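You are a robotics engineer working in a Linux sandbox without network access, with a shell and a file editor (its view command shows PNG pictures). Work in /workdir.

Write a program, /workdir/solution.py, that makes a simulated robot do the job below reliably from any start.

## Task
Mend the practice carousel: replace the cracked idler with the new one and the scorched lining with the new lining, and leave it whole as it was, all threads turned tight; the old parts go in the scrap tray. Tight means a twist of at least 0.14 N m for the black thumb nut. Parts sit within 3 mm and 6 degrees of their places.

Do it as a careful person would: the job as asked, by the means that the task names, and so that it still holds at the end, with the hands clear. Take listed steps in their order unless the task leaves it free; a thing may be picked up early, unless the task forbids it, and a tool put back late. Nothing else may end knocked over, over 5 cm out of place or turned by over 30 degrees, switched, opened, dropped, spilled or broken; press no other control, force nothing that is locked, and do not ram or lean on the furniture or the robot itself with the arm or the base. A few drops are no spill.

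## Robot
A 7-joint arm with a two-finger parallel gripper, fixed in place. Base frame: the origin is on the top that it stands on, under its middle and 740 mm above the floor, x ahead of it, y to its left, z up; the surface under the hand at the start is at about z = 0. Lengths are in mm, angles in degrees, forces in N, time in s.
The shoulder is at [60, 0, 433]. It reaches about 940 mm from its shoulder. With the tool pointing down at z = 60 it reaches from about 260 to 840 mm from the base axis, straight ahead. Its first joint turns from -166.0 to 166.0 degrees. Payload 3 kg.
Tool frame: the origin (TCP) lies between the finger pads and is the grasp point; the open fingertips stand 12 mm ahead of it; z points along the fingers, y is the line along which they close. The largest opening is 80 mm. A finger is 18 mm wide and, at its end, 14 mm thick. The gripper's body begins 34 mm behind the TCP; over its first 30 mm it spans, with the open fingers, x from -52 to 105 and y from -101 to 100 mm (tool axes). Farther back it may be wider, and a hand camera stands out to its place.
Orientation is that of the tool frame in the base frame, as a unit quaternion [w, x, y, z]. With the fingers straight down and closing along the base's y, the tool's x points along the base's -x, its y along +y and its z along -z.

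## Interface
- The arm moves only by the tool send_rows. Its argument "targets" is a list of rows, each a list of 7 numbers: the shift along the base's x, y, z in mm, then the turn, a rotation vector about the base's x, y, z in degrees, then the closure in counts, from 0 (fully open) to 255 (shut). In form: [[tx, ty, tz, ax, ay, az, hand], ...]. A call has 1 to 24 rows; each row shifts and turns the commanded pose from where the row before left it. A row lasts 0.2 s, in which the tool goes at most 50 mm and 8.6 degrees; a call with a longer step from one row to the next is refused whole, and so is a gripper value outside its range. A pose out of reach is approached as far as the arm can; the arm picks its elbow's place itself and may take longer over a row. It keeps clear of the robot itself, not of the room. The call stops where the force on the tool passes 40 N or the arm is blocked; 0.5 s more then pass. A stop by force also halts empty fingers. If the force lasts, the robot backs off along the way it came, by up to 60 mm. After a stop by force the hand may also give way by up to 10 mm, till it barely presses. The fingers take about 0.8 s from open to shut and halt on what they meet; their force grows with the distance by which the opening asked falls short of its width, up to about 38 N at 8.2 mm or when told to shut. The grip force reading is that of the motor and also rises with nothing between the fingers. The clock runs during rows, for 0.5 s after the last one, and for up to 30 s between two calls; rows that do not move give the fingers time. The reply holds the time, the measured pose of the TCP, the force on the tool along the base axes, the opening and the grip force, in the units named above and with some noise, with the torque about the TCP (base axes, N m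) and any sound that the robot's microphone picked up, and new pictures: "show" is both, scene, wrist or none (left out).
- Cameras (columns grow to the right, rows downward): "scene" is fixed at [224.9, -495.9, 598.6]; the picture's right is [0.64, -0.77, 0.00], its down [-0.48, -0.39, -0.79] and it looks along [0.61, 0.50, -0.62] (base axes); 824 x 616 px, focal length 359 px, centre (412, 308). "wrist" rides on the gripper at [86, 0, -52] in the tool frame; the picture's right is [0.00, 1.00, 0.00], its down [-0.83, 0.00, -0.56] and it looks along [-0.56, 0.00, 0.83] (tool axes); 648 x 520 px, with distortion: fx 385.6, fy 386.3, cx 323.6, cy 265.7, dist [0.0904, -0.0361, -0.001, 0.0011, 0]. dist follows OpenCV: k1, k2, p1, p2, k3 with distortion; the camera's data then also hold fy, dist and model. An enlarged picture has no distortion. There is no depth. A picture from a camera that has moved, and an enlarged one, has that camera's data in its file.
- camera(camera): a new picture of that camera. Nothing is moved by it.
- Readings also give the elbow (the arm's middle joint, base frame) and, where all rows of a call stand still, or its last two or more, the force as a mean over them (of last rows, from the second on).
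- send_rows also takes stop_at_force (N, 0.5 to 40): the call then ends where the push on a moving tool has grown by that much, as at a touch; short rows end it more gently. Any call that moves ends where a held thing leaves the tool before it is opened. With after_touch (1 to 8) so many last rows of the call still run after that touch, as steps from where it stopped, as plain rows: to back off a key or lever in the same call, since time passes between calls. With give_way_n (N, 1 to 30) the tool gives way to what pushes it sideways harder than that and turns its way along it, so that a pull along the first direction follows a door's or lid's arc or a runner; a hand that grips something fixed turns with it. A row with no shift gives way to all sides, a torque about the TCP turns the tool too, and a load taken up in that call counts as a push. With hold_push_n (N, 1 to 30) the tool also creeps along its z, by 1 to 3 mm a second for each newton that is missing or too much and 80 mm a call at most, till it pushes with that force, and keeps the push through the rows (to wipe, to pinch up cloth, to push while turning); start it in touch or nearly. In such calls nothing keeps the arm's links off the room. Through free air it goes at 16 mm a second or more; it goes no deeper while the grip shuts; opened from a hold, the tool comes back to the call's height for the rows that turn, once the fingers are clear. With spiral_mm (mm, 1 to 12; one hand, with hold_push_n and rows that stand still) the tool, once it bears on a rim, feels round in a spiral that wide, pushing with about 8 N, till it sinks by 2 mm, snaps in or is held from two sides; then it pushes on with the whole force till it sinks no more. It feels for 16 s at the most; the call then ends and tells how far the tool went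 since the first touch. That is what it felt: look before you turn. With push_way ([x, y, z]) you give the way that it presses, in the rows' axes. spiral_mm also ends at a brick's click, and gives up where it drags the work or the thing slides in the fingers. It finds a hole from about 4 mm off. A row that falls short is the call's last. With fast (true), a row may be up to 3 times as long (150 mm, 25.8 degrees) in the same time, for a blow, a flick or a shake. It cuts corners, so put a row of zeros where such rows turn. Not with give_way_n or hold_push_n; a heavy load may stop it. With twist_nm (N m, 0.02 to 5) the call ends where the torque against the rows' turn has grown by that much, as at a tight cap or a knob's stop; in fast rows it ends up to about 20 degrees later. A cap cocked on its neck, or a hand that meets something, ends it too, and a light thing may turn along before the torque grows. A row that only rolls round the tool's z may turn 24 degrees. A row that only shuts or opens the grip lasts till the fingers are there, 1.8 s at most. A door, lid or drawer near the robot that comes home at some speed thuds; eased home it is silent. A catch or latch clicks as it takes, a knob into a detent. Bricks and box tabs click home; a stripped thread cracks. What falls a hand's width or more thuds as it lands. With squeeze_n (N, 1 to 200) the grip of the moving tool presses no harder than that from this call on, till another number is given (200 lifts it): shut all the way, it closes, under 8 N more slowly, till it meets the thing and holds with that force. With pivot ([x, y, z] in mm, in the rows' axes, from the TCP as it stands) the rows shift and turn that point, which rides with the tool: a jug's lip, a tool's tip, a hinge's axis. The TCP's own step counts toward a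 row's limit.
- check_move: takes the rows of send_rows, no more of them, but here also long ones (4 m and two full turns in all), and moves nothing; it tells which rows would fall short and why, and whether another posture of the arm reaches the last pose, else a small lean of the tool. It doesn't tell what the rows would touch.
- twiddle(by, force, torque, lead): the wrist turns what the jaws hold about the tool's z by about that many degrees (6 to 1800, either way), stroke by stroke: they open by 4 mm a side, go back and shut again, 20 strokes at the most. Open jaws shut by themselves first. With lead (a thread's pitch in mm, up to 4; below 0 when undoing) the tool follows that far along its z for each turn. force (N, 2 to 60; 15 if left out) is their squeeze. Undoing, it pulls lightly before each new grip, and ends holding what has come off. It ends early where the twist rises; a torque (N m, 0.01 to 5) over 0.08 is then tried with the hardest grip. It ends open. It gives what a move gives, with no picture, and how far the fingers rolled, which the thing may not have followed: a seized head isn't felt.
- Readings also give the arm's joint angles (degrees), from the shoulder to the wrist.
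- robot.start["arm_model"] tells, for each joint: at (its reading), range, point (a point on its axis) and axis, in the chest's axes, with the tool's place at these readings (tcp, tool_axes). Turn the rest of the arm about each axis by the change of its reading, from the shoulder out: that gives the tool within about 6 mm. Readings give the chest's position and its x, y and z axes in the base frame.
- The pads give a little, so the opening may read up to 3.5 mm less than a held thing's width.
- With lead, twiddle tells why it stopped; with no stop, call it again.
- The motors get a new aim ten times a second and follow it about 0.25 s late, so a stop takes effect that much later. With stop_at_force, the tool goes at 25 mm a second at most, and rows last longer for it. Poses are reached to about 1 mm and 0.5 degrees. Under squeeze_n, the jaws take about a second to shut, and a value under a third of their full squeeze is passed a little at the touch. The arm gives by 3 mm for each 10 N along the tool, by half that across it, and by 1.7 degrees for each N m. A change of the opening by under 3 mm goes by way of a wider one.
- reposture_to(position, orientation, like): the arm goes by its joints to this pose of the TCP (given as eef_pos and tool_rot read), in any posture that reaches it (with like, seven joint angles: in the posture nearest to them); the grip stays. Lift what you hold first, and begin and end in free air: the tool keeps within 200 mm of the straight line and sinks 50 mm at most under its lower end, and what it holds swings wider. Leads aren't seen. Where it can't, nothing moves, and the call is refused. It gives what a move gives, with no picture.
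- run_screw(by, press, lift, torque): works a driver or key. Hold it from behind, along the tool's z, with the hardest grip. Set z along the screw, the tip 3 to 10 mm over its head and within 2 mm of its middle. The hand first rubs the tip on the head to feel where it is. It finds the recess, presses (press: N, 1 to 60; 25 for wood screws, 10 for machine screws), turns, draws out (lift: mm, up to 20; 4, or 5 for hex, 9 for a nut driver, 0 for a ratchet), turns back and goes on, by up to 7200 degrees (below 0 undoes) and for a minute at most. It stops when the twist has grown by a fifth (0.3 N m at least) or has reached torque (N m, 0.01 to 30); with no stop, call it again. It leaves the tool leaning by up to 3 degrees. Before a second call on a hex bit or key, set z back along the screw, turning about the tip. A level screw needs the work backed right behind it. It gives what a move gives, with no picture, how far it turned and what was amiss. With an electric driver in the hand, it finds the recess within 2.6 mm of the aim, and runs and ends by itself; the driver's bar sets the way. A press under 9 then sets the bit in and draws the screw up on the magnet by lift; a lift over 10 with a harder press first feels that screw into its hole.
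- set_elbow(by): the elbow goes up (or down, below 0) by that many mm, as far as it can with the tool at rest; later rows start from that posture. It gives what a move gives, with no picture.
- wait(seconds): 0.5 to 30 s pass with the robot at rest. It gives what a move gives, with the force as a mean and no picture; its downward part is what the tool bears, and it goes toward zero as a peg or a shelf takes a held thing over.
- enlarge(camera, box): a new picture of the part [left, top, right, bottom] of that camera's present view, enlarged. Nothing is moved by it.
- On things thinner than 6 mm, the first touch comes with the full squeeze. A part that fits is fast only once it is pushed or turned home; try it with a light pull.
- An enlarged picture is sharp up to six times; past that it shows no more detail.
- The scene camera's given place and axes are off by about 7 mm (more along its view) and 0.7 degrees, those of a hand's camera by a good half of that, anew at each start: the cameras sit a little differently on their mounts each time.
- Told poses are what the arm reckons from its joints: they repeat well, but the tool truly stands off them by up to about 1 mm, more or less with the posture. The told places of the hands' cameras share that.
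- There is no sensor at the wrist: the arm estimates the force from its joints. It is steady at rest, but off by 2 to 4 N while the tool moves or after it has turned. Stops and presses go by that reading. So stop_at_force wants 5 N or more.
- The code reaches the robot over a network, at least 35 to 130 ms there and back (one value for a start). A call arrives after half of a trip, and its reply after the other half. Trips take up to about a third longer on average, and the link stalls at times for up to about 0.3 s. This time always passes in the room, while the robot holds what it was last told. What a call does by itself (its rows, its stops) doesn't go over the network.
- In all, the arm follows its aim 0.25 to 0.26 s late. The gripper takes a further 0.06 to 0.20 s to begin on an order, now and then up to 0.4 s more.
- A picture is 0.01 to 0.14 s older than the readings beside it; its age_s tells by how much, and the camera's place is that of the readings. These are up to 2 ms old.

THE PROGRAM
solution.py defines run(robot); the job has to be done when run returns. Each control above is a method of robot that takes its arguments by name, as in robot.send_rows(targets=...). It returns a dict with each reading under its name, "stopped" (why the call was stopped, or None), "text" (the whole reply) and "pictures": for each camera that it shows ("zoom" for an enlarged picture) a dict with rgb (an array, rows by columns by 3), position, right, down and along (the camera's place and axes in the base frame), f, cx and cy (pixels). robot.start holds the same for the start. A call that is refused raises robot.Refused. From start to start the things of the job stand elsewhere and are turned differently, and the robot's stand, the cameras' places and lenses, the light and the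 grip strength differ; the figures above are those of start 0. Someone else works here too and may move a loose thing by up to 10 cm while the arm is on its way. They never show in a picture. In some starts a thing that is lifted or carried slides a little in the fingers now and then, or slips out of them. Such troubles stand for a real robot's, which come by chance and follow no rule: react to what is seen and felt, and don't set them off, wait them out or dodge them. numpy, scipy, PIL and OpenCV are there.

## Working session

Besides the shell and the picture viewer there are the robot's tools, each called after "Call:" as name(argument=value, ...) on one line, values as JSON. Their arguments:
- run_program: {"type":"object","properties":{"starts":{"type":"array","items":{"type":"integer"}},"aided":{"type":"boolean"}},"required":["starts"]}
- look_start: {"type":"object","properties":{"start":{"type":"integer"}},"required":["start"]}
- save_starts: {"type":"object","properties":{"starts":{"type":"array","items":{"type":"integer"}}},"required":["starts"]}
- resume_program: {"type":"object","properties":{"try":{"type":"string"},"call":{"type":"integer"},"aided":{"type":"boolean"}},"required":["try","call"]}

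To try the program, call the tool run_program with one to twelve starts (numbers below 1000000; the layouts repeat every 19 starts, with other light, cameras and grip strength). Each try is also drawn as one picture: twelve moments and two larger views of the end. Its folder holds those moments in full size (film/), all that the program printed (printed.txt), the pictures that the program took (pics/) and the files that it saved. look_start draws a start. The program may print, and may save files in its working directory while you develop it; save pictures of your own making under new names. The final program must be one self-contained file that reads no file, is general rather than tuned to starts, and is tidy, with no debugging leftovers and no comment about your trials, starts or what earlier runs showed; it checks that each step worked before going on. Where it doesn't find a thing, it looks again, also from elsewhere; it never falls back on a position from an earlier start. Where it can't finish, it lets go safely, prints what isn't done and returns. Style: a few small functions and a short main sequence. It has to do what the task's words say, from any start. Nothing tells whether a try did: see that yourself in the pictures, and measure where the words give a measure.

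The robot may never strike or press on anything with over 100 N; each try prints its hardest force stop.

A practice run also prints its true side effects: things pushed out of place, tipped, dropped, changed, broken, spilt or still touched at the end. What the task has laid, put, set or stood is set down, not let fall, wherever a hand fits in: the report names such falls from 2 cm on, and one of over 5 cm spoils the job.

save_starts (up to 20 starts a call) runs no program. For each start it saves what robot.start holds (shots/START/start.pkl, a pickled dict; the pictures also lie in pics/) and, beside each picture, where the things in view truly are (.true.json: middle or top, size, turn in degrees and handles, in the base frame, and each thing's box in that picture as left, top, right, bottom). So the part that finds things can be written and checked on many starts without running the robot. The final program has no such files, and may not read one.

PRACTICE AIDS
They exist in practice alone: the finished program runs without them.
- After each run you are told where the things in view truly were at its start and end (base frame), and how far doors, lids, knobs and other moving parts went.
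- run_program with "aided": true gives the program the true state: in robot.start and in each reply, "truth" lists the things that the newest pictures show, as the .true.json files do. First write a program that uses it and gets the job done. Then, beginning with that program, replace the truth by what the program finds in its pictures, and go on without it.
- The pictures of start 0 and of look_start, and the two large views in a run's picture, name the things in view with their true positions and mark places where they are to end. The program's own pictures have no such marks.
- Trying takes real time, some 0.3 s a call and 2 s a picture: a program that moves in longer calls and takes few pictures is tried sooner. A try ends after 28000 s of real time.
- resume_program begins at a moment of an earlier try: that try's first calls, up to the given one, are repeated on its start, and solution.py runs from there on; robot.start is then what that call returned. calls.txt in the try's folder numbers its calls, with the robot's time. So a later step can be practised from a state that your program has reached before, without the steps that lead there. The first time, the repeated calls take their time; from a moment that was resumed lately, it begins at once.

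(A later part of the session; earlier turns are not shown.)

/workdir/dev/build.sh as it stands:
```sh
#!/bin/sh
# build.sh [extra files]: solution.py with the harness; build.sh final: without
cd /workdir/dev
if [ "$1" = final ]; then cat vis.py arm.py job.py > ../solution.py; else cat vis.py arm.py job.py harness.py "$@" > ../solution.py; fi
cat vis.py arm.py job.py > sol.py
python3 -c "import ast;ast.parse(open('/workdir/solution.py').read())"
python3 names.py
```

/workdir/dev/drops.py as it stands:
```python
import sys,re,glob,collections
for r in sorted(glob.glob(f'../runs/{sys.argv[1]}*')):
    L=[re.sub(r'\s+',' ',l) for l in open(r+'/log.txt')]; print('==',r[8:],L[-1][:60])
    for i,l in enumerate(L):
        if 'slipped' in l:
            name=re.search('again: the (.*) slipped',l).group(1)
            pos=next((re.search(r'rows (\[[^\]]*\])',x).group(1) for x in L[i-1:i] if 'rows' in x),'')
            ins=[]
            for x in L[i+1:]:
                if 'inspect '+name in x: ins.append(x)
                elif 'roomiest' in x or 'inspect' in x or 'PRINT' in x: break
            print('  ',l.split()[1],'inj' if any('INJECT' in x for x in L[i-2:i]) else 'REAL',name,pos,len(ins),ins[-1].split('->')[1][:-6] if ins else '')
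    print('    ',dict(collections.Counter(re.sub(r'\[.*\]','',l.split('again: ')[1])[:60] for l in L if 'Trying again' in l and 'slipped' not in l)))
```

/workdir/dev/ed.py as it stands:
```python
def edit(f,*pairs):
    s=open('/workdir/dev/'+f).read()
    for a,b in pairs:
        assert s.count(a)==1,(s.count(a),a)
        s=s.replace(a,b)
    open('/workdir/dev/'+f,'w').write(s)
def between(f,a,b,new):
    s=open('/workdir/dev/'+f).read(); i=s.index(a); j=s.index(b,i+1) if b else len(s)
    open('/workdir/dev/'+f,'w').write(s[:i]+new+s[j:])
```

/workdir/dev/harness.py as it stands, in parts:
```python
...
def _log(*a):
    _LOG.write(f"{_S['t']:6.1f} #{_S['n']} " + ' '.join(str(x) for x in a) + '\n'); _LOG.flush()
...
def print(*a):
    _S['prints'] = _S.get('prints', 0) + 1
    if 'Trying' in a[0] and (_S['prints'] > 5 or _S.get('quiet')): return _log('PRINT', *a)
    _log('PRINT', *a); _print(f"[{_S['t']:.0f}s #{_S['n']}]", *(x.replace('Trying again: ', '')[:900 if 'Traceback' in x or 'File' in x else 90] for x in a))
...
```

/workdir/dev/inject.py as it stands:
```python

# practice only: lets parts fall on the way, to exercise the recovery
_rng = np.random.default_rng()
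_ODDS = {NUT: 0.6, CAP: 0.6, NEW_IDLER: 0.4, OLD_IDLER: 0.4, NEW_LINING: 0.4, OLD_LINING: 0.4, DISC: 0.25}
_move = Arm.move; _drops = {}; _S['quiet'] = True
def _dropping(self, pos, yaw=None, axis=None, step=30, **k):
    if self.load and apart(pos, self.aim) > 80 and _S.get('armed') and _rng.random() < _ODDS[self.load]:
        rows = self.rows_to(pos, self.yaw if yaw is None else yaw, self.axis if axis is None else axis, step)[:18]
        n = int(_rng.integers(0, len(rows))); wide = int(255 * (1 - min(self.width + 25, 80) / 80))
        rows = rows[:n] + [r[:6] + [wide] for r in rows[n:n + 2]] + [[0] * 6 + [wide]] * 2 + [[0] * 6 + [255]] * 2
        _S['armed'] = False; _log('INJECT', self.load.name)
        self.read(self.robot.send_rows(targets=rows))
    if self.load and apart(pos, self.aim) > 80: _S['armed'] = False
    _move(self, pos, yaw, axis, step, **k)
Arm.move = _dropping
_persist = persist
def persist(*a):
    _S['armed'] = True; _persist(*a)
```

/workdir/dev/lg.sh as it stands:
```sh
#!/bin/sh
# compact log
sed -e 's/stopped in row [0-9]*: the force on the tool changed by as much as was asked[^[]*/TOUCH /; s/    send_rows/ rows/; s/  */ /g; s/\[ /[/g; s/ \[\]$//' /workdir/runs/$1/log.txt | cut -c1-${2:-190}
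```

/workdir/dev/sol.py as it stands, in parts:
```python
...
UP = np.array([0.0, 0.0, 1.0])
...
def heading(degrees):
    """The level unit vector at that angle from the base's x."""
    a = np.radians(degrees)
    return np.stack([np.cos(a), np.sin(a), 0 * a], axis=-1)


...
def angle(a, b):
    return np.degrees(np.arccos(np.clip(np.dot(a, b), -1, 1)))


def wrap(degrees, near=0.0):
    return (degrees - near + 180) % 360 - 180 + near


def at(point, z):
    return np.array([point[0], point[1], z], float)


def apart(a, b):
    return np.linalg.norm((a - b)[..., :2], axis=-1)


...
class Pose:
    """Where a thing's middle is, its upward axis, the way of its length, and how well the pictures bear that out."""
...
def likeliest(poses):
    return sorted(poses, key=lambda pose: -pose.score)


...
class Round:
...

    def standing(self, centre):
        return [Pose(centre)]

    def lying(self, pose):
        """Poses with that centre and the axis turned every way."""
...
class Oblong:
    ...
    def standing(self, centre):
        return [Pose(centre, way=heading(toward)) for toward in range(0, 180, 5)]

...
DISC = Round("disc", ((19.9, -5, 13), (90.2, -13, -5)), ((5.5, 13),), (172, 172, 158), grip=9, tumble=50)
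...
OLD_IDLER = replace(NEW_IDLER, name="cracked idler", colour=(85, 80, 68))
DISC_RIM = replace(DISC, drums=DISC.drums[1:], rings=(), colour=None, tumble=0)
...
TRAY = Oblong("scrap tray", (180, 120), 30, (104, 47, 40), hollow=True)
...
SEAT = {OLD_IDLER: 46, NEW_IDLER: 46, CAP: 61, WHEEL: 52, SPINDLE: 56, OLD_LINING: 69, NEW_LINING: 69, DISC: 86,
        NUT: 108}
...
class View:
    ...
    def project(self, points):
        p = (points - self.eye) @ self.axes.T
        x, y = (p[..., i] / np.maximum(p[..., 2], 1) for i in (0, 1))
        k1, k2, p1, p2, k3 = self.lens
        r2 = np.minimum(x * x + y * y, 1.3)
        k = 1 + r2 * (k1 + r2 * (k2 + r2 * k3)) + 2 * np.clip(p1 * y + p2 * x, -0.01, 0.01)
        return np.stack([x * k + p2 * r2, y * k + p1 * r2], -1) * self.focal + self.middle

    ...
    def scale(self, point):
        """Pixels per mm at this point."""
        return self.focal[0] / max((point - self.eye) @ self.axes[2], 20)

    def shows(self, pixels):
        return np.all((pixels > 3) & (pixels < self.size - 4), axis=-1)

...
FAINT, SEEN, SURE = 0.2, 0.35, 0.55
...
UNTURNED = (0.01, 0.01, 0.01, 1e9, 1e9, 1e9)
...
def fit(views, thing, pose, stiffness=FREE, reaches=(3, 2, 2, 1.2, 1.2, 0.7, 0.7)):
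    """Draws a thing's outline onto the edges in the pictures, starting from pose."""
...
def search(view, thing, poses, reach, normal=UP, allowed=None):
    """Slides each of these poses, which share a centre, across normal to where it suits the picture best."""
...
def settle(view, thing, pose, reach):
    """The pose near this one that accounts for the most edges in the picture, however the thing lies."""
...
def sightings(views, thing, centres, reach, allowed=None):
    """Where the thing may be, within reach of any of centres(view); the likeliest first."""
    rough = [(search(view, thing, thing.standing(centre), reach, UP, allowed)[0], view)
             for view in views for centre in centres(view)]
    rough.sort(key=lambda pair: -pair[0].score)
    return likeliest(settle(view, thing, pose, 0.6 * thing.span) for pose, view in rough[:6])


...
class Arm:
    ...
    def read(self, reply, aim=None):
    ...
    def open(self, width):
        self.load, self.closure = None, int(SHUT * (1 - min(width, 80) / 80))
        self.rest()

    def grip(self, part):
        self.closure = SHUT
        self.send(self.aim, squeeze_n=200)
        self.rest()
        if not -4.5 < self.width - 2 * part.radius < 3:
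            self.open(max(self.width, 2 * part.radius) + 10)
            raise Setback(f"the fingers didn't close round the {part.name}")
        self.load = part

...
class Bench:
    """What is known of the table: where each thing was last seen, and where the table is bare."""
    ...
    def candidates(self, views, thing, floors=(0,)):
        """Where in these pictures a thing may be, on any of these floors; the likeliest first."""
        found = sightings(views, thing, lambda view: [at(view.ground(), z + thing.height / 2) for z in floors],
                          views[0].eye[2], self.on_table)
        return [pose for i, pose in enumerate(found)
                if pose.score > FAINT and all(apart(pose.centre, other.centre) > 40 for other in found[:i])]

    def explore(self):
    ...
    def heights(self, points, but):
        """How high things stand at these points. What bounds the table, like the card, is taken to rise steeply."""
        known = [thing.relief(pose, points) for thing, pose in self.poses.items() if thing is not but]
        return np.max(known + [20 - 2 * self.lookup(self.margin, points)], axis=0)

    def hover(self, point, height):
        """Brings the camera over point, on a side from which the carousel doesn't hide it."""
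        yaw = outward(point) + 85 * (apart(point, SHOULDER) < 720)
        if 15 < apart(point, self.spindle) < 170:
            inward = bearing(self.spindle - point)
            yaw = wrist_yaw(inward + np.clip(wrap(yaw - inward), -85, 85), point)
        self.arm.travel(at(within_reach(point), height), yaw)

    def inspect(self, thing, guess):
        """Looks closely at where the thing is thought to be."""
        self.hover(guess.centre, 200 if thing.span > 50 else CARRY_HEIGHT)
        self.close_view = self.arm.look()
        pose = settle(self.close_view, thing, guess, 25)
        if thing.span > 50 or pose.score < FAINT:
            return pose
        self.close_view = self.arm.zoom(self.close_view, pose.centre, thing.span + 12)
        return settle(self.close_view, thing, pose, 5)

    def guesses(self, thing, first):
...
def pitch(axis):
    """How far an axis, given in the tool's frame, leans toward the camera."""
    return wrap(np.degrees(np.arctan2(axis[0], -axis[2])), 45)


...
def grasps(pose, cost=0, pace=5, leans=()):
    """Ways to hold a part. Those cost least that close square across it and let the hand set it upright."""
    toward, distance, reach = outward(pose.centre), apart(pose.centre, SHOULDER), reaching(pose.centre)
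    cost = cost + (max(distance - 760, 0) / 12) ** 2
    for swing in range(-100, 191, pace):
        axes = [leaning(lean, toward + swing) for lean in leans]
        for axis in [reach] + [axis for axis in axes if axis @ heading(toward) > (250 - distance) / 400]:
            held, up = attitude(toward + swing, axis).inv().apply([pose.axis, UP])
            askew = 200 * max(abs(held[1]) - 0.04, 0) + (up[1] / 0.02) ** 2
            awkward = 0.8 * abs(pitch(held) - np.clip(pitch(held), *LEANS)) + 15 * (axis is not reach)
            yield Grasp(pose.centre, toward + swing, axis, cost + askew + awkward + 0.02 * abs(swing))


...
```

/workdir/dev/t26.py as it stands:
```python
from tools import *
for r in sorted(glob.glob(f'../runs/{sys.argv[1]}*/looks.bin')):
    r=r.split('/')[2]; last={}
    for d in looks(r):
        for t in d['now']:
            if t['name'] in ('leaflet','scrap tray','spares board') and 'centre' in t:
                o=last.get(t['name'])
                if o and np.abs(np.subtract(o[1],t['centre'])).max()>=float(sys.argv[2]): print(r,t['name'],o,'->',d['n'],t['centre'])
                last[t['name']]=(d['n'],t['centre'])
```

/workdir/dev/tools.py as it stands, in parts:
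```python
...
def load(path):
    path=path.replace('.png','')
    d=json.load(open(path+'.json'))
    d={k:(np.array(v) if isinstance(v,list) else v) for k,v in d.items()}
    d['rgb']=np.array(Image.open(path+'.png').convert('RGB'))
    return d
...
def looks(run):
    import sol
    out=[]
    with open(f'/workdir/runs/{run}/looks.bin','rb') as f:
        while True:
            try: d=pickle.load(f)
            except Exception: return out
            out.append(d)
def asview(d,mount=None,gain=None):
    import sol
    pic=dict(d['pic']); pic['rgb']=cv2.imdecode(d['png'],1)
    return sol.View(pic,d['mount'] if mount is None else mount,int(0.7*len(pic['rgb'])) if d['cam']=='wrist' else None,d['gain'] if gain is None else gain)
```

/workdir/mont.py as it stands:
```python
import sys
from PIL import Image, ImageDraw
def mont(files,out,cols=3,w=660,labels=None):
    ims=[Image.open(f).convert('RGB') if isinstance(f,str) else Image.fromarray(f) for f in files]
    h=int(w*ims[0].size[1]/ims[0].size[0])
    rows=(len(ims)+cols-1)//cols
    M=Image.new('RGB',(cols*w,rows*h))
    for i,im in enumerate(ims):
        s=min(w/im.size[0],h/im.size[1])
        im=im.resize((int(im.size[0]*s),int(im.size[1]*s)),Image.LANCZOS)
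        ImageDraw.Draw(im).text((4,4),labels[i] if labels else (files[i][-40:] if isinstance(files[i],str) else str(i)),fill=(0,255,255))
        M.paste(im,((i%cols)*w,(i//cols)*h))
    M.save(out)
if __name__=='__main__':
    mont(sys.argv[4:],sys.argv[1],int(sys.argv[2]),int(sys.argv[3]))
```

```bash
cd /workdir/dev && cat > t28.py <<'E'
from tools import *
from sol import *
ims=[];L=[]
for run,name,n0,n1 in (('028_start57','cracked idler',255,330),('028_start35','cracked idler',270,320)):
    k=0
    for d in looks(run):
        t=[t for t in d['now'] if t['name']==name]
        if n0<=d['n']<=n1 and t and d['cam']=='wrist':
            v=asview(d); c=np.array(t[0]['centre'])
            if not v.shows(v.project(c)) or k>=5: continue
            k+=1; p=settle(v,OLD_IDLER,Pose(c),10); u,w=v.project(c); h=int(45*v.scale(c))
            im=cv2.resize(cv2.getRectSubPix(v.picture['rgb'],(2*h,2*h),(float(u),float(w))),(280,280))
            ims.append(im); L.append(f"{d['n']} sc{p.score:.2f} t{angle(p.axis,UP):.0f} e{np.linalg.norm(p.centre-c):.0f}")
mont(ims,'/workdir/v/a.png',5,260,L)
D=looks('028_start36'); V=[asview(d) for d in D[16:20]]
for view in V:
    starts = [search(view, DISC, [Pose(at(np.array([550.6,285.8]), SEAT[DISC] + z))], 30)[0] for z in range(-12, 13, 4)]
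    s2 = [fit([view], DISC, start, UNTURNED, (30, 20, 14, 9, 6, 4)) for start in starts]
    print([(p.centre.round().tolist(),round(float(p.score),2)) for p in (starts[3],s2[3],likeliest(fit([view], DISC, start) for start in s2)[0],likeliest(fit([view], DISC, start) for start in starts)[0])])
E
python3 t28.py;  ./lg.sh 028_start36 100 | grep explored
```

```text
[([551.0, 270.0, 86.0], 0.61), ([548.0, 274.0, 91.0], 0.7), ([548.0, 274.0, 91.0], 0.7), ([548.0, 274.0, 90.0], 0.69)]
[([540.0, 278.0, 86.0], 0.44), ([541.0, 273.0, 96.0], 0.23), ([554.0, 278.0, 90.0], 0.54), ([539.0, 275.0, 91.0], 0.23)]
[([548.0, 288.0, 86.0], 0.74), ([550.0, 284.0, 90.0], 0.73), ([550.0, 284.0, 90.0], 0.72), ([550.0, 284.0, 90.0], 0.71)]
[([545.0, 281.0, 86.0], 0.52), ([545.0, 280.0, 90.0], 0.65), ([545.0, 280.0, 90.0], 0.62), ([545.0, 280.0, 90.0], 0.62)]
 223.8 #147 explored 70s [2.7 -4.0 1.7 -0.5 -0.2 -0.1] [0.89, 0.87, 0.86] [549.0 279.3 0.0] [('scrap
```

View /workdir/v/a.png

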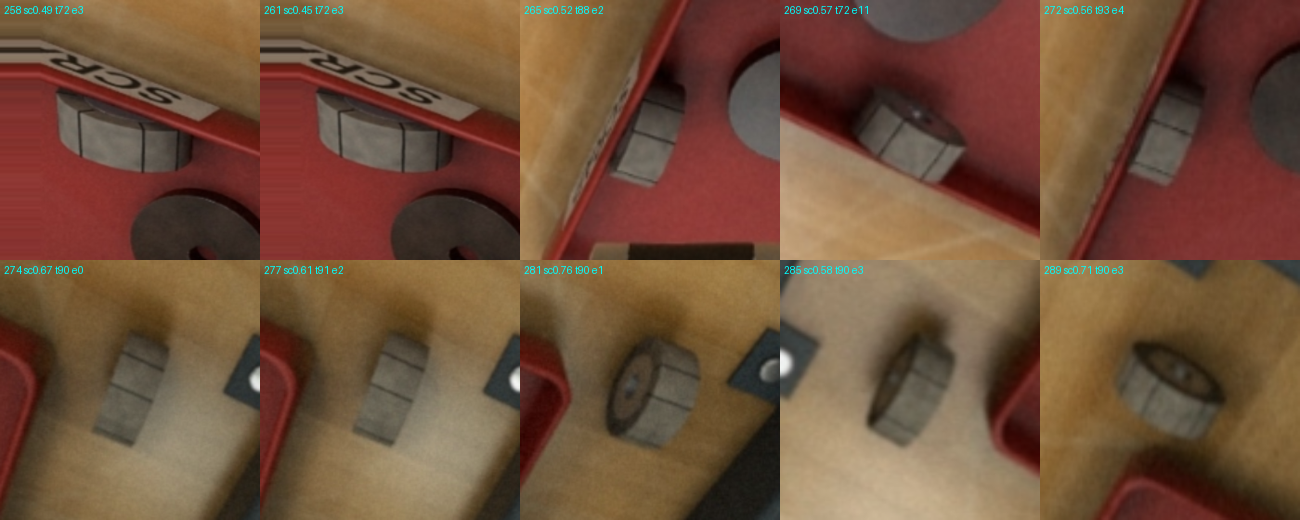

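```bash
cd /workdir/dev && cat > t29.py <<'E'
from tools import *
from sol import *
from multiprocessing import Pool
cv2.setNumThreads(1)
def old(view,centre):
    starts = [search(view, DISC, [Pose(at(centre, SEAT[DISC] + z))], 30)[0] for z in range(-12, 13, 4)]
    starts = [fit([view], DISC, start, UNTURNED, (30, 20, 14, 9, 6, 4)) for start in starts]
    return likeliest(fit([view], DISC, start) for start in starts)[0]
def rim(view,centre):
    starts = [search(view, DISC_RIM, [Pose(at(centre, SEAT[DISC] + z))], 30)[0] for z in range(-12, 13, 3)]
    r = likeliest(fit([view], DISC_RIM, start, UNTURNED, (20, 14, 9, 6, 4, 3, 2)) for start in starts)[0]
    return fit([view], DISC, r)
def one(r):
    D=looks(r); i=next(i for i,d in enumerate(D) if d['pic']['position'][2]<300); V=[asview(d) for d in D[i:i+4]]
    c=np.array(D[i+3]['truth']['carousel disc']['centre']); rng=np.random.default_rng(1); out=[]
    for k in range(2):
        cc=c+rng.uniform(-8,8,3); out.append([[f(v,cc).score for v in V] for f in (old,rim)])
    return r,np.min(out,axis=(0,2))
R=[r.split('/')[2] for r in sorted(glob.glob('../runs/02[3-8]*/looks.bin')) if '025_start19' not in r]
with Pool(2) as P: O=P.map(one,R)
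print(np.sort([o[1][0] for o in O])); print(np.sort([o[1][1] for o in O])); print([o for o in O if o[1].min()<0.5])
E
export OMP_NUM_THREADS=1; time python3 t29.py
```

```text
[0.27 0.52 0.52 0.54 0.54 0.55 0.55 0.55 0.56 0.56 0.56 0.57 0.57 0.57 0.57 0.57 0.58 0.58 0.58 0.58 0.58 0.58 0.58 0.58 0.59 0.59 0.59 0.59 0.59 0.59 0.59 0.59 0.6  0.6  0.6  0.6  0.6  0.61 0.61
 0.61 0.61]
[0.52 0.52 0.53 0.54 0.54 0.54 0.54 0.55 0.55 0.55 0.56 0.56 0.56 0.57 0.57 0.57 0.57 0.57 0.57 0.58 0.58 0.58 0.58 0.58 0.58 0.58 0.58 0.59 0.59 0.59 0.59 0.59 0.59 0.59 0.6  0.6  0.6  0.6  0.6
 0.61 0.61]
[('028_start36', array([0.27, 0.54]))]
real	1m45.749s
user	3m8.572s
sys	0m0.342s
```

```bash
cd /workdir/dev && cp sol.py sol_old.py && python3 - <<'E'
from ed import *
edit('vis.py',
('''        starts = [search(view, DISC, [Pose(at(centre, SEAT[DISC] + z))], 30)[0] for z in range(-12, 13, 4)]
        starts = [fit([view], DISC, start, UNTURNED, (30, 20, 14, 9, 6, 4)) for start in starts]
        disc = likeliest(fit([view], DISC, start) for start in starts)[0]
''','''        starts = [search(view, DISC_RIM, [Pose(at(centre, SEAT[DISC] + z))], 30)[0] for z in range(-12, 13, 3)]
        rims = [fit([view], DISC_RIM, start, UNTURNED, (20, 14, 9, 6, 4, 3, 2)) for start in starts]
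        disc = fit([view], DISC, likeliest(rims)[0])
'''),
('''    def standing(self, centre):
        return [Pose(centre)]
''','''    def standing(self, centre):
        """Poses with that centre in which it stays put on a level floor."""
        return [Pose(centre)] + [Pose(centre, heading(toward)) for toward in range(0, 180, 20) if self.tumble >= 90]
'''),
('''    rough = [(search(view, thing, thing.standing(centre), reach, UP, allowed)[0], view)
             for view in views for centre in centres(view)]
    rough.sort(key=lambda pair: -pair[0].score)
    return likeliest(settle(view, thing, pose, 0.6 * thing.span) for pose, view in rough[:6])
''','''    rough = [(pose, view) for view in views for centre in centres(view)
             for pose in search(view, thing, thing.standing(centre), reach, UP, allowed)]
    chosen = []
    for pose, view in sorted(rough, key=lambda pair: -pair[0].score):
        if len(chosen) < 8 and sum(apart(pose.centre, other.centre) < 40 for other, _ in chosen) < 2:
            chosen.append((pose, view))
    return likeliest(settle(view, thing, pose, 0.6 * thing.span) for pose, view in chosen)
'''))
edit('arm.py',
('''        if not -4.5 < self.width - 2 * part.radius < 3:
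''','''        if not any(-4.5 < self.width - size < 3 for size in (2 * part.radius, part.height)) or self.width < 4:
'''))
edit('job.py',
('(250 - distance) / 400','(250 - distance) / 720'),
('''            askew = 200 * max(abs(held[1]) - 0.04, 0) + (up[1] / 0.02) ** 2
''','''            across, endwise = 200 * max(abs(held[1]) - 0.04, 0), 70 + 200 * np.hypot(held[0], held[2])
            askew = min(across, endwise) + (up[1] / 0.02) ** 2
'''),
('''    """How far an axis, given in the tool's frame, leans toward the camera."""
    return wrap(np.degrees(np.arctan2(axis[0], -axis[2])), 45)
''','''    """How far an axis, given in the tool's frame, leans toward the camera; 0 if it runs from finger to finger."""
    return wrap(np.degrees(np.arctan2(axis[0], -axis[2])), 45) if abs(axis[1]) < 0.8 else 0
'''),
('''        return [pose for i, pose in enumerate(found)
                if pose.score > FAINT and all(apart(pose.centre, other.centre) > 40 for other in found[:i])]
''','''        found = [pose for pose in found if pose.score > FAINT and self.is_borne(thing, pose)]
        return [pose for i, pose in enumerate(found) if all(apart(pose.centre, p.centre) > 40 for p in found[:i])]
'''),
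('''    def hover(self, point, height):''','''    def is_borne(self, thing, pose):
        """Whether there is something close under a thing in this pose."""
        skin = thing.skin(pose)
        return self.margin is None or np.min(skin[:, 2] - self.heights(skin, thing).clip(0)) < thing.height + 25

    def hover(self, point, height):'''),
('''        return settle(self.close_view, thing, pose, 5)
''','''        pose = settle(self.close_view, thing, pose, 5)
        return pose if self.is_borne(thing, pose) else replace(pose, score=0)
'''))
E
./build.sh; cat > t30.py <<'E'
from tools import *
import importlib,re
from multiprocessing import Pool
M=importlib.import_module(sys.argv[1]); cv2.setNumThreads(1)
NM={'thumb nut': 'black thumb nut', 'disc': 'carousel disc'}
P={t.name:t for t in (M.NUT,M.DISC,M.CAP,M.NEW_IDLER,M.OLD_IDLER,M.NEW_LINING,M.OLD_LINING)}
def one(r):
    L=open(f'../runs/{r}/log.txt').read().split('\n'); D=looks(r); out=[]; done=0
    o,m=pickle.load(open(f'../runs/{r}/margin.bin','rb'))
    for l in L:
        if 'explored' in l: done=1; ne=int(l.split()[1][1:])
        g=re.search(r'#(\d+) cands ([a-z ]+) \[',l)
        if not(done and g) or g.group(2) not in P: continue
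        n=int(g.group(1)); part=P[g.group(2)]; i=[k for k,d in enumerate(D) if d['n']==n][0]
        ds=D[i:i+1] if D[i]['pic']['position'][2]<280 else D[i-3:i+1]
        t=[t for d in ds for t in d['now'] if t['name']==NM.get(part.name,part.name)]
        V=[asview(d) for d in ds]
        if not t or t[-1]['centre'][2]<0: continue
        c=np.array(t[-1]['centre'])
        if not any(v.shows(v.project(c)) for v in V) or len(out)>8: continue
        b=M.Bench(None); b.places=o[None,None]; b.margin=m.astype(np.float32); T=D[i]['truth']; sp=D[i]['spindle']
        b.poses={M.BASE:M.Pose(sp,way=M.heading(-45 if sp[1]<0 else 0)),M.WHEEL:M.Pose(M.at(sp,52)),M.SPINDLE:M.Pose(M.at(sp,56))}
        for th in list(P.values())+[M.TRAY,M.BOARD]:
            x=T.get(NM.get(th.name,th.name))
            if x and th is not part: b.poses[th]=M.Pose(np.array(x['centre']),way=M.heading(x['yaw']))
        t0=time.time(); C=b.candidates(V,part,M.FLOORS)
        rank=next((k for k,p in enumerate(C) if M.apart(p.centre,c)<22),-1)
        out.append((r[9:],n,part.name,t[-1]['tilt'],len(V),rank,round(time.time()-t0)))
    return out
with Pool(2) as Q: O=sum(Q.map(one,[r.split('/')[2] for r in sorted(glob.glob('../runs/02[468]*/looks.bin'))]),[])
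print(len(O),np.bincount([o[5]+1 for o in O]),'time',max(o[6] for o in O)); print([o[:6] for o in O if o[5]])
E
export OMP_NUM_THREADS=1; time python3 t30.py sol_old
```

```text
unused: [] long: [] lines 1029
72 [12 60] time 10
[('54', 155, 'scorched lining', 55, 1, -1), ('9', 294, 'new idler', 33, 1, -1), ('9', 311, 'new idler', 33, 4, -1), ('9', 331, 'new idler', 33, 4, -1), ('35', 277, 'cracked idler', 90, 1, -1), ('35', 296, 'cracked idler', 90, 4, -1), ('35', 321, 'cracked idler', 90, 4, -1), ('35', 416, 'cracked idler', 90, 1, -1), ('57', 261, 'cracked idler', 90, 1, -1), ('57', 279, 'cracked idler', 90, 4, -1), ('57', 298, 'cracked idler', 90, 4, -1), ('57', 387, 'cracked idler', 90, 4, -1)]
real	3m54.541s
user	6m33.160s
sys	0m3.471s
```

```bash
cd /workdir/dev && export OMP_NUM_THREADS=1; time python3 t30.py sol
```

```text
72 [ 4 66  2] time 18
[('44', 282, 'cracked idler', 0, 1, 1), ('54', 155, 'scorched lining', 55, 1, -1), ('9', 311, 'new idler', 33, 4, -1), ('9', 331, 'new idler', 33, 4, -1), ('35', 416, 'cracked idler', 90, 1, -1), ('57', 298, 'cracked idler', 90, 4, 1)]
real	6m22.451s
user	10m32.587s
sys	0m3.404s
```

```bash
cd /workdir/dev && python3 - <<'E'
from ed import *
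edit('arm.py',('if not any(-4.5 < self.width - size < 3 for size in (2 * part.radius, part.height)) or self.width < 4:','if not any(-4 < self.width - size < 3 for size in (2 * part.radius, part.height)):'))
E
cat >> inject.py <<'E'
_find = Bench.find; _fooled = set()
def _fooling(self, thing):
    pose = _find(self, thing)
    if thing not in _fooled and pose.centre[2] < 30 and (thing is not TRAY or self.arm.load) and _rng.random() < (0.4 if thing is TRAY else 0.15):
        _fooled.add(thing); pose.centre = pose.centre + _rng.uniform(15, 100) * heading(_rng.uniform(0, 360)); _log('FOOL', thing.name, pose.centre)
    return pose
Bench.find = _fooling
E
./build.sh inject.py
```

```text
unused: [] long: [] lines 1029
```

Call:
run_program(starts=[36,42,43,48,49,50,52,55,56,58], aided=true)

```text
start 36: the program ran to its end; ended at 1630 s after 830 calls; force stops 0; side effects: none; picture: runs/029_start36/film.png
truly, at the start (base frame, mm): new idler middle [656.0, 156.0, 7.0], turned -67.0 degrees; new lining middle [783.0, 158.0, 22.0], turned 11.0 degrees; carousel disc middle [550.0, 280.0, 86.0], turned 0.0 degrees; black thumb nut middle [550.0, 280.0, 108.0], turned 0.0 degrees; scrap tray top [778.0, 335.0, 4.0], turned -4.0 degrees; leaflet middle [448.0, 522.0, 133.0], turned 1.0 degrees
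truly, at the end (base frame, mm): carousel disc middle [550.0, 280.0, 86.0], turned -9.0 degrees; black thumb nut middle [550.0, 280.0, 108.0], turned -55.0 degrees; cracked idler middle [797.0, 344.0, 11.0], turned 24.0 degrees; scorched lining middle [741.0, 338.0, 8.0], turned 36.0 degrees; scrap tray top [776.0, 337.0, 4.0], turned -4.0 degrees; leaflet middle [448.0, 522.0, 133.0], turned 1.0 degrees; scrap tray middle [776.0, 337.0, 15.0], turned -4.0 degrees; spares board middle [820.0, 165.0, 13.0], turned 11.0 degrees
[1625s #829] The carousel is mended.

start 42: the program ran to its end; ended at 1671 s after 1004 calls; force stops 0; side effects: spinner lining worn was dropped, not set down; picture: runs/029_start42/film.png
truly, at the start (base frame, mm): new idler middle [732.0, 162.0, 12.0], turned -121.0 degrees; new lining middle [611.0, 201.0, 22.0], turned -3.0 degrees; carousel disc middle [450.0, 330.0, 86.0], turned 0.0 degrees; black thumb nut middle [450.0, 330.0, 108.0], turned 0.0 degrees; scrap tray top [720.0, 410.0, 4.0], turned 0.0 degrees; spares board middle [649.0, 199.0, 13.0], turned -3.0 degrees
truly, at the end (base frame, mm): carousel disc middle [450.0, 330.0, 86.0], turned 1.0 degrees; black thumb nut middle [378.0, 224.0, 8.0], turned -112.0 degrees; cracked idler middle [720.0, 405.0, 11.0], turned -4.0 degrees; scorched lining middle [674.0, 390.0, 8.0], turned 30.0 degrees; scrap tray top [723.0, 415.0, 4.0], turned 0.0 degrees; spares board middle [649.0, 198.0, 13.0], turned -3.0 degrees; leaflet middle [340.0, 572.0, 133.0], turned -3.0 degrees
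[1666s #1003] Stopped, as it failed too often. Not done: fit and tighten the thumb nut.

start 43: the program ran to its end; ended at 2796 s after 1363 calls; force stops 0; side effects: none; picture: runs/029_start43/film.png
truly, at the start (base frame, mm): new idler middle [805.0, 141.0, 7.0], turned -107.0 degrees; new lining middle [683.0, 194.0, 22.0], turned -18.0 degrees; carousel disc middle [500.0, 280.0, 86.0], turned 0.0 degrees; black thumb nut middle [500.0, 280.0, 108.0], turned 0.0 degrees; scrap tray top [770.0, 360.0, 4.0], turned 0.0 degrees
truly, at the end (base frame, mm): carousel disc middle [500.0, 280.0, 86.0], turned -2.0 degrees; black thumb nut middle [546.0, 75.0, 12.0], turned -95.0 degrees; cracked idler middle [788.0, 356.0, 11.0], turned -154.0 degrees; scorched lining middle [731.0, 364.0, 8.0], turned 47.0 degrees; scrap tray top [768.0, 362.0, 4.0], turned 0.0 degrees; leaflet middle [549.0, 555.0, 133.0], turned 1.0 degrees; spares board middle [719.0, 182.0, 13.0], turned -18.0 degrees
[2791s #1361] Stopped, as it failed too often. Not done: fit and tighten the thumb nut.

start 48: the program ran to its end; ended at 1635 s after 769 calls; force stops 0; side effects: none; picture: runs/029_start48/film.png
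truly, at the start (base frame, mm): new idler middle [697.0, 73.0, 7.0], turned 172.0 degrees; new lining middle [682.0, 182.0, 22.0], turned 2.0 degrees; carousel disc middle [400.0, 230.0, 86.0], turned 0.0 degrees; black thumb nut middle [400.0, 230.0, 108.0], turned 0.0 degrees; scrap tray top [670.0, 310.0, 4.0], turned 0.0 degrees; leaflet middle [392.0, 521.0, 133.0], turned 3.0 degrees
truly, at the end (base frame, mm): carousel disc middle [400.0, 230.0, 86.0], turned 3.0 degrees; black thumb nut middle [400.0, 230.0, 108.0], turned -162.0 degrees; cracked idler middle [700.0, 312.0, 11.0], turned -11.0 degrees; scorched lining middle [637.0, 309.0, 8.0], turned 41.0 degrees; scrap tray top [674.0, 312.0, 4.0], turned 0.0 degrees; leaflet middle [392.0, 521.0, 133.0], turned 3.0 degrees; scrap tray middle [674.0, 312.0, 15.0], turned 0.0 degrees; spares board middle [722.0, 184.0, 13.0], turned 2.0 degrees
[1630s #768] The carousel is mended.

start 49: the program ran to its end; ended at 1443 s after 710 calls; force stops 0; side effects: spinner lining worn was dropped, not set down; picture: runs/029_start49/film.png
truly, at the start (base frame, mm): new idler middle [493.0, 155.0, 7.0], turned 178.0 degrees; new lining middle [585.0, 175.0, 22.0], turned 5.0 degrees; carousel disc middle [400.0, 280.0, 86.0], turned 0.0 degrees; black thumb nut middle [400.0, 280.0, 108.0], turned 0.0 degrees; scrap tray top [670.0, 360.0, 4.0], turned 0.0 degrees; spares board middle [623.0, 178.0, 13.0], turned 5.0 degrees; scrap tray middle [670.0, 360.0, 15.0], turned 0.0 degrees
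truly, at the end (base frame, mm): carousel disc middle [400.0, 280.0, 86.0], turned 15.0 degrees; black thumb nut middle [400.0, 280.0, 108.0], turned 130.0 degrees; cracked idler middle [692.0, 361.0, 11.0], turned 48.0 degrees; scorched lining middle [611.0, 339.0, 21.0], turned 86.0 degrees; scrap tray top [673.0, 361.0, 4.0], turned 0.0 degrees; leaflet middle [369.0, 547.0, 133.0], turned 4.0 degrees; spares board middle [623.0, 178.0, 13.0], turned 5.0 degrees; scrap tray middle [673.0, 361.0, 15.0], turned 0.0 degrees
[1437s #709] The carousel is mended.

start 50: the program ran to its end; ended at 1246 s after 583 calls; force stops 0; side effects: none; picture: runs/029_start50/film.png
truly, at the start (base frame, mm): new idler middle [752.0, 50.0, 7.0], turned -115.0 degrees; new lining middle [556.0, 62.0, 22.0], turned -8.0 degrees; carousel disc middle [400.0, 180.0, 86.0], turned 0.0 degrees; black thumb nut middle [400.0, 180.0, 108.0], turned 0.0 degrees; scrap tray top [670.0, 260.0, 4.0], turned 0.0 degrees; scrap tray middle [670.0, 260.0, 15.0], turned 0.0 degrees; leaflet middle [344.0, 447.0, 133.0], turned -1.0 degrees; spares board middle [593.0, 56.0, 13.0], turned -8.0 degrees
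truly, at the end (base frame, mm): carousel disc middle [400.0, 180.0, 86.0], turned -79.0 degrees; black thumb nut middle [400.0, 180.0, 108.0], turned -96.0 degrees; cracked idler middle [703.0, 266.0, 11.0], turned 23.0 degrees; scorched lining middle [647.0, 285.0, 8.0], turned 43.0 degrees; scrap tray top [667.0, 267.0, 4.0], turned -1.0 degrees; leaflet middle [344.0, 447.0, 133.0], turned -1.0 degrees; spares board middle [593.0, 56.0, 13.0], turned -8.0 degrees; scrap tray middle [667.0, 267.0, 15.0], turned -1.0 degrees
[1240s #582] The carousel is mended.

start 52: the program ran to its end; ended at 1678 s after 824 calls; force stops 0; side effects: none; picture: runs/029_start52/film.png
truly, at the start (base frame, mm): new idler middle [567.0, 47.0, 7.0], turned -53.0 degrees; new lining middle [728.0, 92.0, 22.0], turned 28.0 degrees; carousel disc middle [500.0, 180.0, 86.0], turned 0.0 degrees; black thumb nut middle [500.0, 180.0, 108.0], turned 0.0 degrees; scrap tray top [770.0, 260.0, 4.0], turned 0.0 degrees
truly, at the end (base frame, mm): carousel disc middle [500.0, 181.0, 86.0], turned 8.0 degrees; black thumb nut middle [500.0, 180.0, 108.0], turned -15.0 degrees; cracked idler middle [798.0, 261.0, 11.0], turned 20.0 degrees; scorched lining middle [741.0, 256.0, 8.0], turned -15.0 degrees; scrap tray top [771.0, 260.0, 4.0], turned 0.0 degrees; leaflet middle [394.0, 417.0, 133.0], turned -6.0 degrees; spares board middle [761.0, 110.0, 13.0], turned 28.0 degrees; scrap tray middle [771.0, 260.0, 15.0], turned 0.0 degrees
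[1672s #823] The carousel is mended.

start 55: the program ran to its end; ended at 1213 s after 553 calls; force stops 0; side effects: none; picture: runs/029_start55/film.png
truly, at the start (base frame, mm): new idler middle [656.0, 156.0, 7.0], turned -67.0 degrees; new lining middle [783.0, 158.0, 22.0], turned 11.0 degrees; carousel disc middle [550.0, 280.0, 86.0], turned 0.0 degrees; black thumb nut middle [550.0, 280.0, 108.0], turned 0.0 degrees; scrap tray top [778.0, 335.0, 4.0], turned -4.0 degrees; leaflet middle [448.0, 522.0, 133.0], turned 1.0 degrees
truly, at the end (base frame, mm): carousel disc middle [550.0, 280.0, 86.0], turned 10.0 degrees; black thumb nut middle [550.0, 280.0, 108.0], turned -2.0 degrees; cracked idler middle [794.0, 325.0, 11.0], turned 25.0 degrees; scorched lining middle [744.0, 337.0, 8.0], turned 36.0 degrees; scrap tray top [779.0, 335.0, 4.0], turned -4.0 degrees; leaflet middle [448.0, 522.0, 133.0], turned 1.0 degrees; scrap tray middle [779.0, 335.0, 15.0], turned -4.0 degrees; spares board middle [820.0, 165.0, 13.0], turned 11.0 degrees
[1207s #552] The carousel is mended.

start 56: the program ran to its end; ended at 1356 s after 640 calls; force stops 0; side effects: none; picture: runs/029_start56/film.png
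truly, at the start (base frame, mm): new idler middle [779.0, 139.0, 7.0], turned 50.0 degrees; new lining middle [622.0, 222.0, 22.0], turned -3.0 degrees; carousel disc middle [450.0, 280.0, 86.0], turned 0.0 degrees; black thumb nut middle [450.0, 280.0, 108.0], turned 0.0 degrees; scrap tray top [720.0, 360.0, 4.0], turned 0.0 degrees; leaflet middle [345.0, 515.0, 133.0], turned 0.0 degrees; spares board middle [660.0, 220.0, 13.0], turned -3.0 degrees; scrap tray middle [720.0, 360.0, 15.0], turned 0.0 degrees
truly, at the end (base frame, mm): carousel disc middle [450.0, 280.0, 86.0], turned -4.0 degrees; black thumb nut middle [450.0, 280.0, 108.0], turned -32.0 degrees; cracked idler middle [746.0, 360.0, 11.0], turned 27.0 degrees; scorched lining middle [694.0, 358.0, 8.0], turned 25.0 degrees; scrap tray top [720.0, 360.0, 4.0], turned 0.0 degrees; leaflet middle [345.0, 515.0, 133.0], turned 0.0 degrees; spares board middle [660.0, 219.0, 13.0], turned -3.0 degrees; scrap tray middle [720.0, 360.0, 15.0], turned 0.0 degrees
[1349s #639] The carousel is mended.

start 58: the program ran to its end; ended at 1628 s after 785 calls; force stops 0; side effects: none; picture: runs/029_start58/film.png
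truly, at the start (base frame, mm): new idler middle [537.0, 106.0, 7.0], turned -77.0 degrees; new lining middle [684.0, 54.0, 22.0], turned 7.0 degrees; carousel disc middle [400.0, 130.0, 86.0], turned 0.0 degrees; black thumb nut middle [400.0, 130.0, 108.0], turned 0.0 degrees; scrap tray top [670.0, 210.0, 4.0], turned 0.0 degrees
truly, at the end (base frame, mm): carousel disc middle [400.0, 130.0, 86.0], turned 3.0 degrees; black thumb nut middle [400.0, 130.0, 108.0], turned -5.0 degrees; cracked idler middle [715.0, 208.0, 11.0], turned 29.0 degrees; scorched lining middle [661.0, 210.0, 8.0], turned 36.0 degrees; scrap tray top [671.0, 210.0, 4.0], turned 0.0 degrees; leaflet middle [400.0, 404.0, 133.0], turned -5.0 degrees; scrap tray middle [671.0, 210.0, 15.0], turned 0.0 degrees; spares board middle [721.0, 58.0, 13.0], turned 7.0 degrees
[1623s #784] The carousel is mended.
```

```bash
cd /workdir/dev && ./build.sh final; python3 drops.py 029 | grep -v -E ' (1|2)  \[' | cut -c1-260; python3 t26.py 029 4; grep -c -h INJECT ../runs/029*/log.txt | tr '\n' ' '
```

```text
unused: [] long: [] lines 1029
== 029_start36 1625.0 #829 PRINT The carousel is mended. 
   #335 inj new idler  3  [633.9 142.2 6.8] tilt 0.3 sc 0.97 | err [-0.1 -0.8 -0.2] ttilt 0
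   #608 REAL new lining [334.6 288.9 148.2] 0 
     {'something is in the way of the idler cap. ': 1, 'the new idler is no longer where it was. ': 1, "the new idler didn't go down its pin. ": 1, 'the new lining is no longer where it was. ': 1, "the arm didn't get to : stopped in row 3: the held thing lef":
== 029_start42 1666.1 #1003 PRINT Stopped, as it failed too often. Not done
     {'something keeps the fingers from the scorched lining. ': 1, 'the new idler is no longer where it was. ': 1, 'something keeps the fingers from the idler cap. ': 10, 'the idler cap is no longer where it was. ': 1, 'the thumb nut is no longer where it was.
== 029_start43 2790.9 #1361 PRINT Stopped, as it failed too often. Not done
     {"the fingers didn't close round the thumb nut. ": 1, "the arm didn't get to : stopped in row 22: the force on the ": 1, 'the idler cap is no longer where it was. ': 1, "the fingers didn't close round the new lining. ": 1, 'it found no way there; nothing 
== 029_start48 1629.5 #768 PRINT The carousel is mended. 
   #217 inj idler cap  3  [492.8 55.1 7.0] tilt 179.0 sc 0.95 | err [-0.2 -0.9 0.0] ttilt 180
     {'something is in the way of the cracked idler. ': 1, 'the new idler is no longer where it was. ': 1, 'the idler cap is no longer where it was. ': 1}
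== 029_start49 1436.9 #709 PRINT The carousel is mended. 
   #398 inj idler cap  3  [412.6 428.1 3.6] tilt 5.3 sc 0.95 | err [-1.4 1.1 -3.4] ttilt 0
     {'something keeps the fingers from the scorched lining. ': 1, 'something is in the way of the cracked idler. ': 1, 'the new idler is no longer where it was. ': 1, 'the idler cap is no longer where it was. ': 1, 'the disc is no longer where it was. ': 1}
== 029_start50 1240.4 #582 PRINT The carousel is mended. 
     {}
== 029_start52 1672.2 #823 PRINT The carousel is mended. 
     {'the idler cap is no longer where it was. ': 2, 'something is in the way of the idler cap. ': 1}
== 029_start55 1206.8 #552 PRINT The carousel is mended. 
     {}
== 029_start56 1349.1 #639 PRINT The carousel is mended. 
     {'something is in the way of the scorched lining. ': 1, "the arm didn't get to : stopped in row 8: the force on the t": 1}
== 029_start58 1622.6 #784 PRINT The carousel is mended. 
   #311 inj new idler  3  [540.2 31.8 6.8] tilt 0.1 sc 0.96 | err [-0.8 -1.2 -0.2] ttilt 0
     {'something is in the way of the cracked idler. ': 1, 'the new idler is no longer where it was. ': 1, 'the idler cap is no longer where it was. ': 1}
029_start42 scrap tray (168, [720.0, 410.0, 15.0]) -> 184 [723.0, 415.0, 15.0]
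029_start50 scrap tray (158, [670.0, 260.0, 15.0]) -> 167 [666.0, 267.0, 15.0]
6 6 4 4 5 3 5 1 3 3 
```

```bash
cd /workdir/dev; ls; cat build.sh; wc -l vis.py arm.py job.py; ls ../runs | tail -20
```

```text
arm.py
build.sh
collect.py
drops.py
ed.py
harness.py
inject.py
job.py
lg.sh
lib0.py
mounts.pkl
mounts_ref.pkl
names.py
old
probe.py
shots.py
sol.py
sol_old.py
stop_explore.py
t1.py
t10.py
t11.py
t12.py
t13.py
t14.py
t15.py
t2.py
t20.py
t21.py
t22.py
t23.py
t24.py
t25.py
t26.py
t27.py
t28.py
t29.py
t3.py
t30.py
t4.py
t5.py
t6.py
t7.py
t8.py
t9.py
tools.py
tumbled.lst
vis.py
#!/bin/sh
# build.sh [extra files]: solution.py with the harness; build.sh final: without
cd /workdir/dev
if [ "$1" = final ]; then cat vis.py arm.py job.py > ../solution.py; else cat vis.py arm.py job.py harness.py "$@" > ../solution.py; fi
cat vis.py arm.py job.py > sol.py
python3 -c "import ast;ast.parse(open('/workdir/solution.py').read())"
python3 names.py
  444 vis.py
  169 arm.py
  416 job.py
 1029 total
028_start23
028_start35
028_start36
028_start37
028_start39
028_start40
028_start41
028_start46
028_start47
028_start57
029_start36
029_start42
029_start43
029_start48
029_start49
029_start50
029_start52
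029_start55
029_start56
029_start58
```

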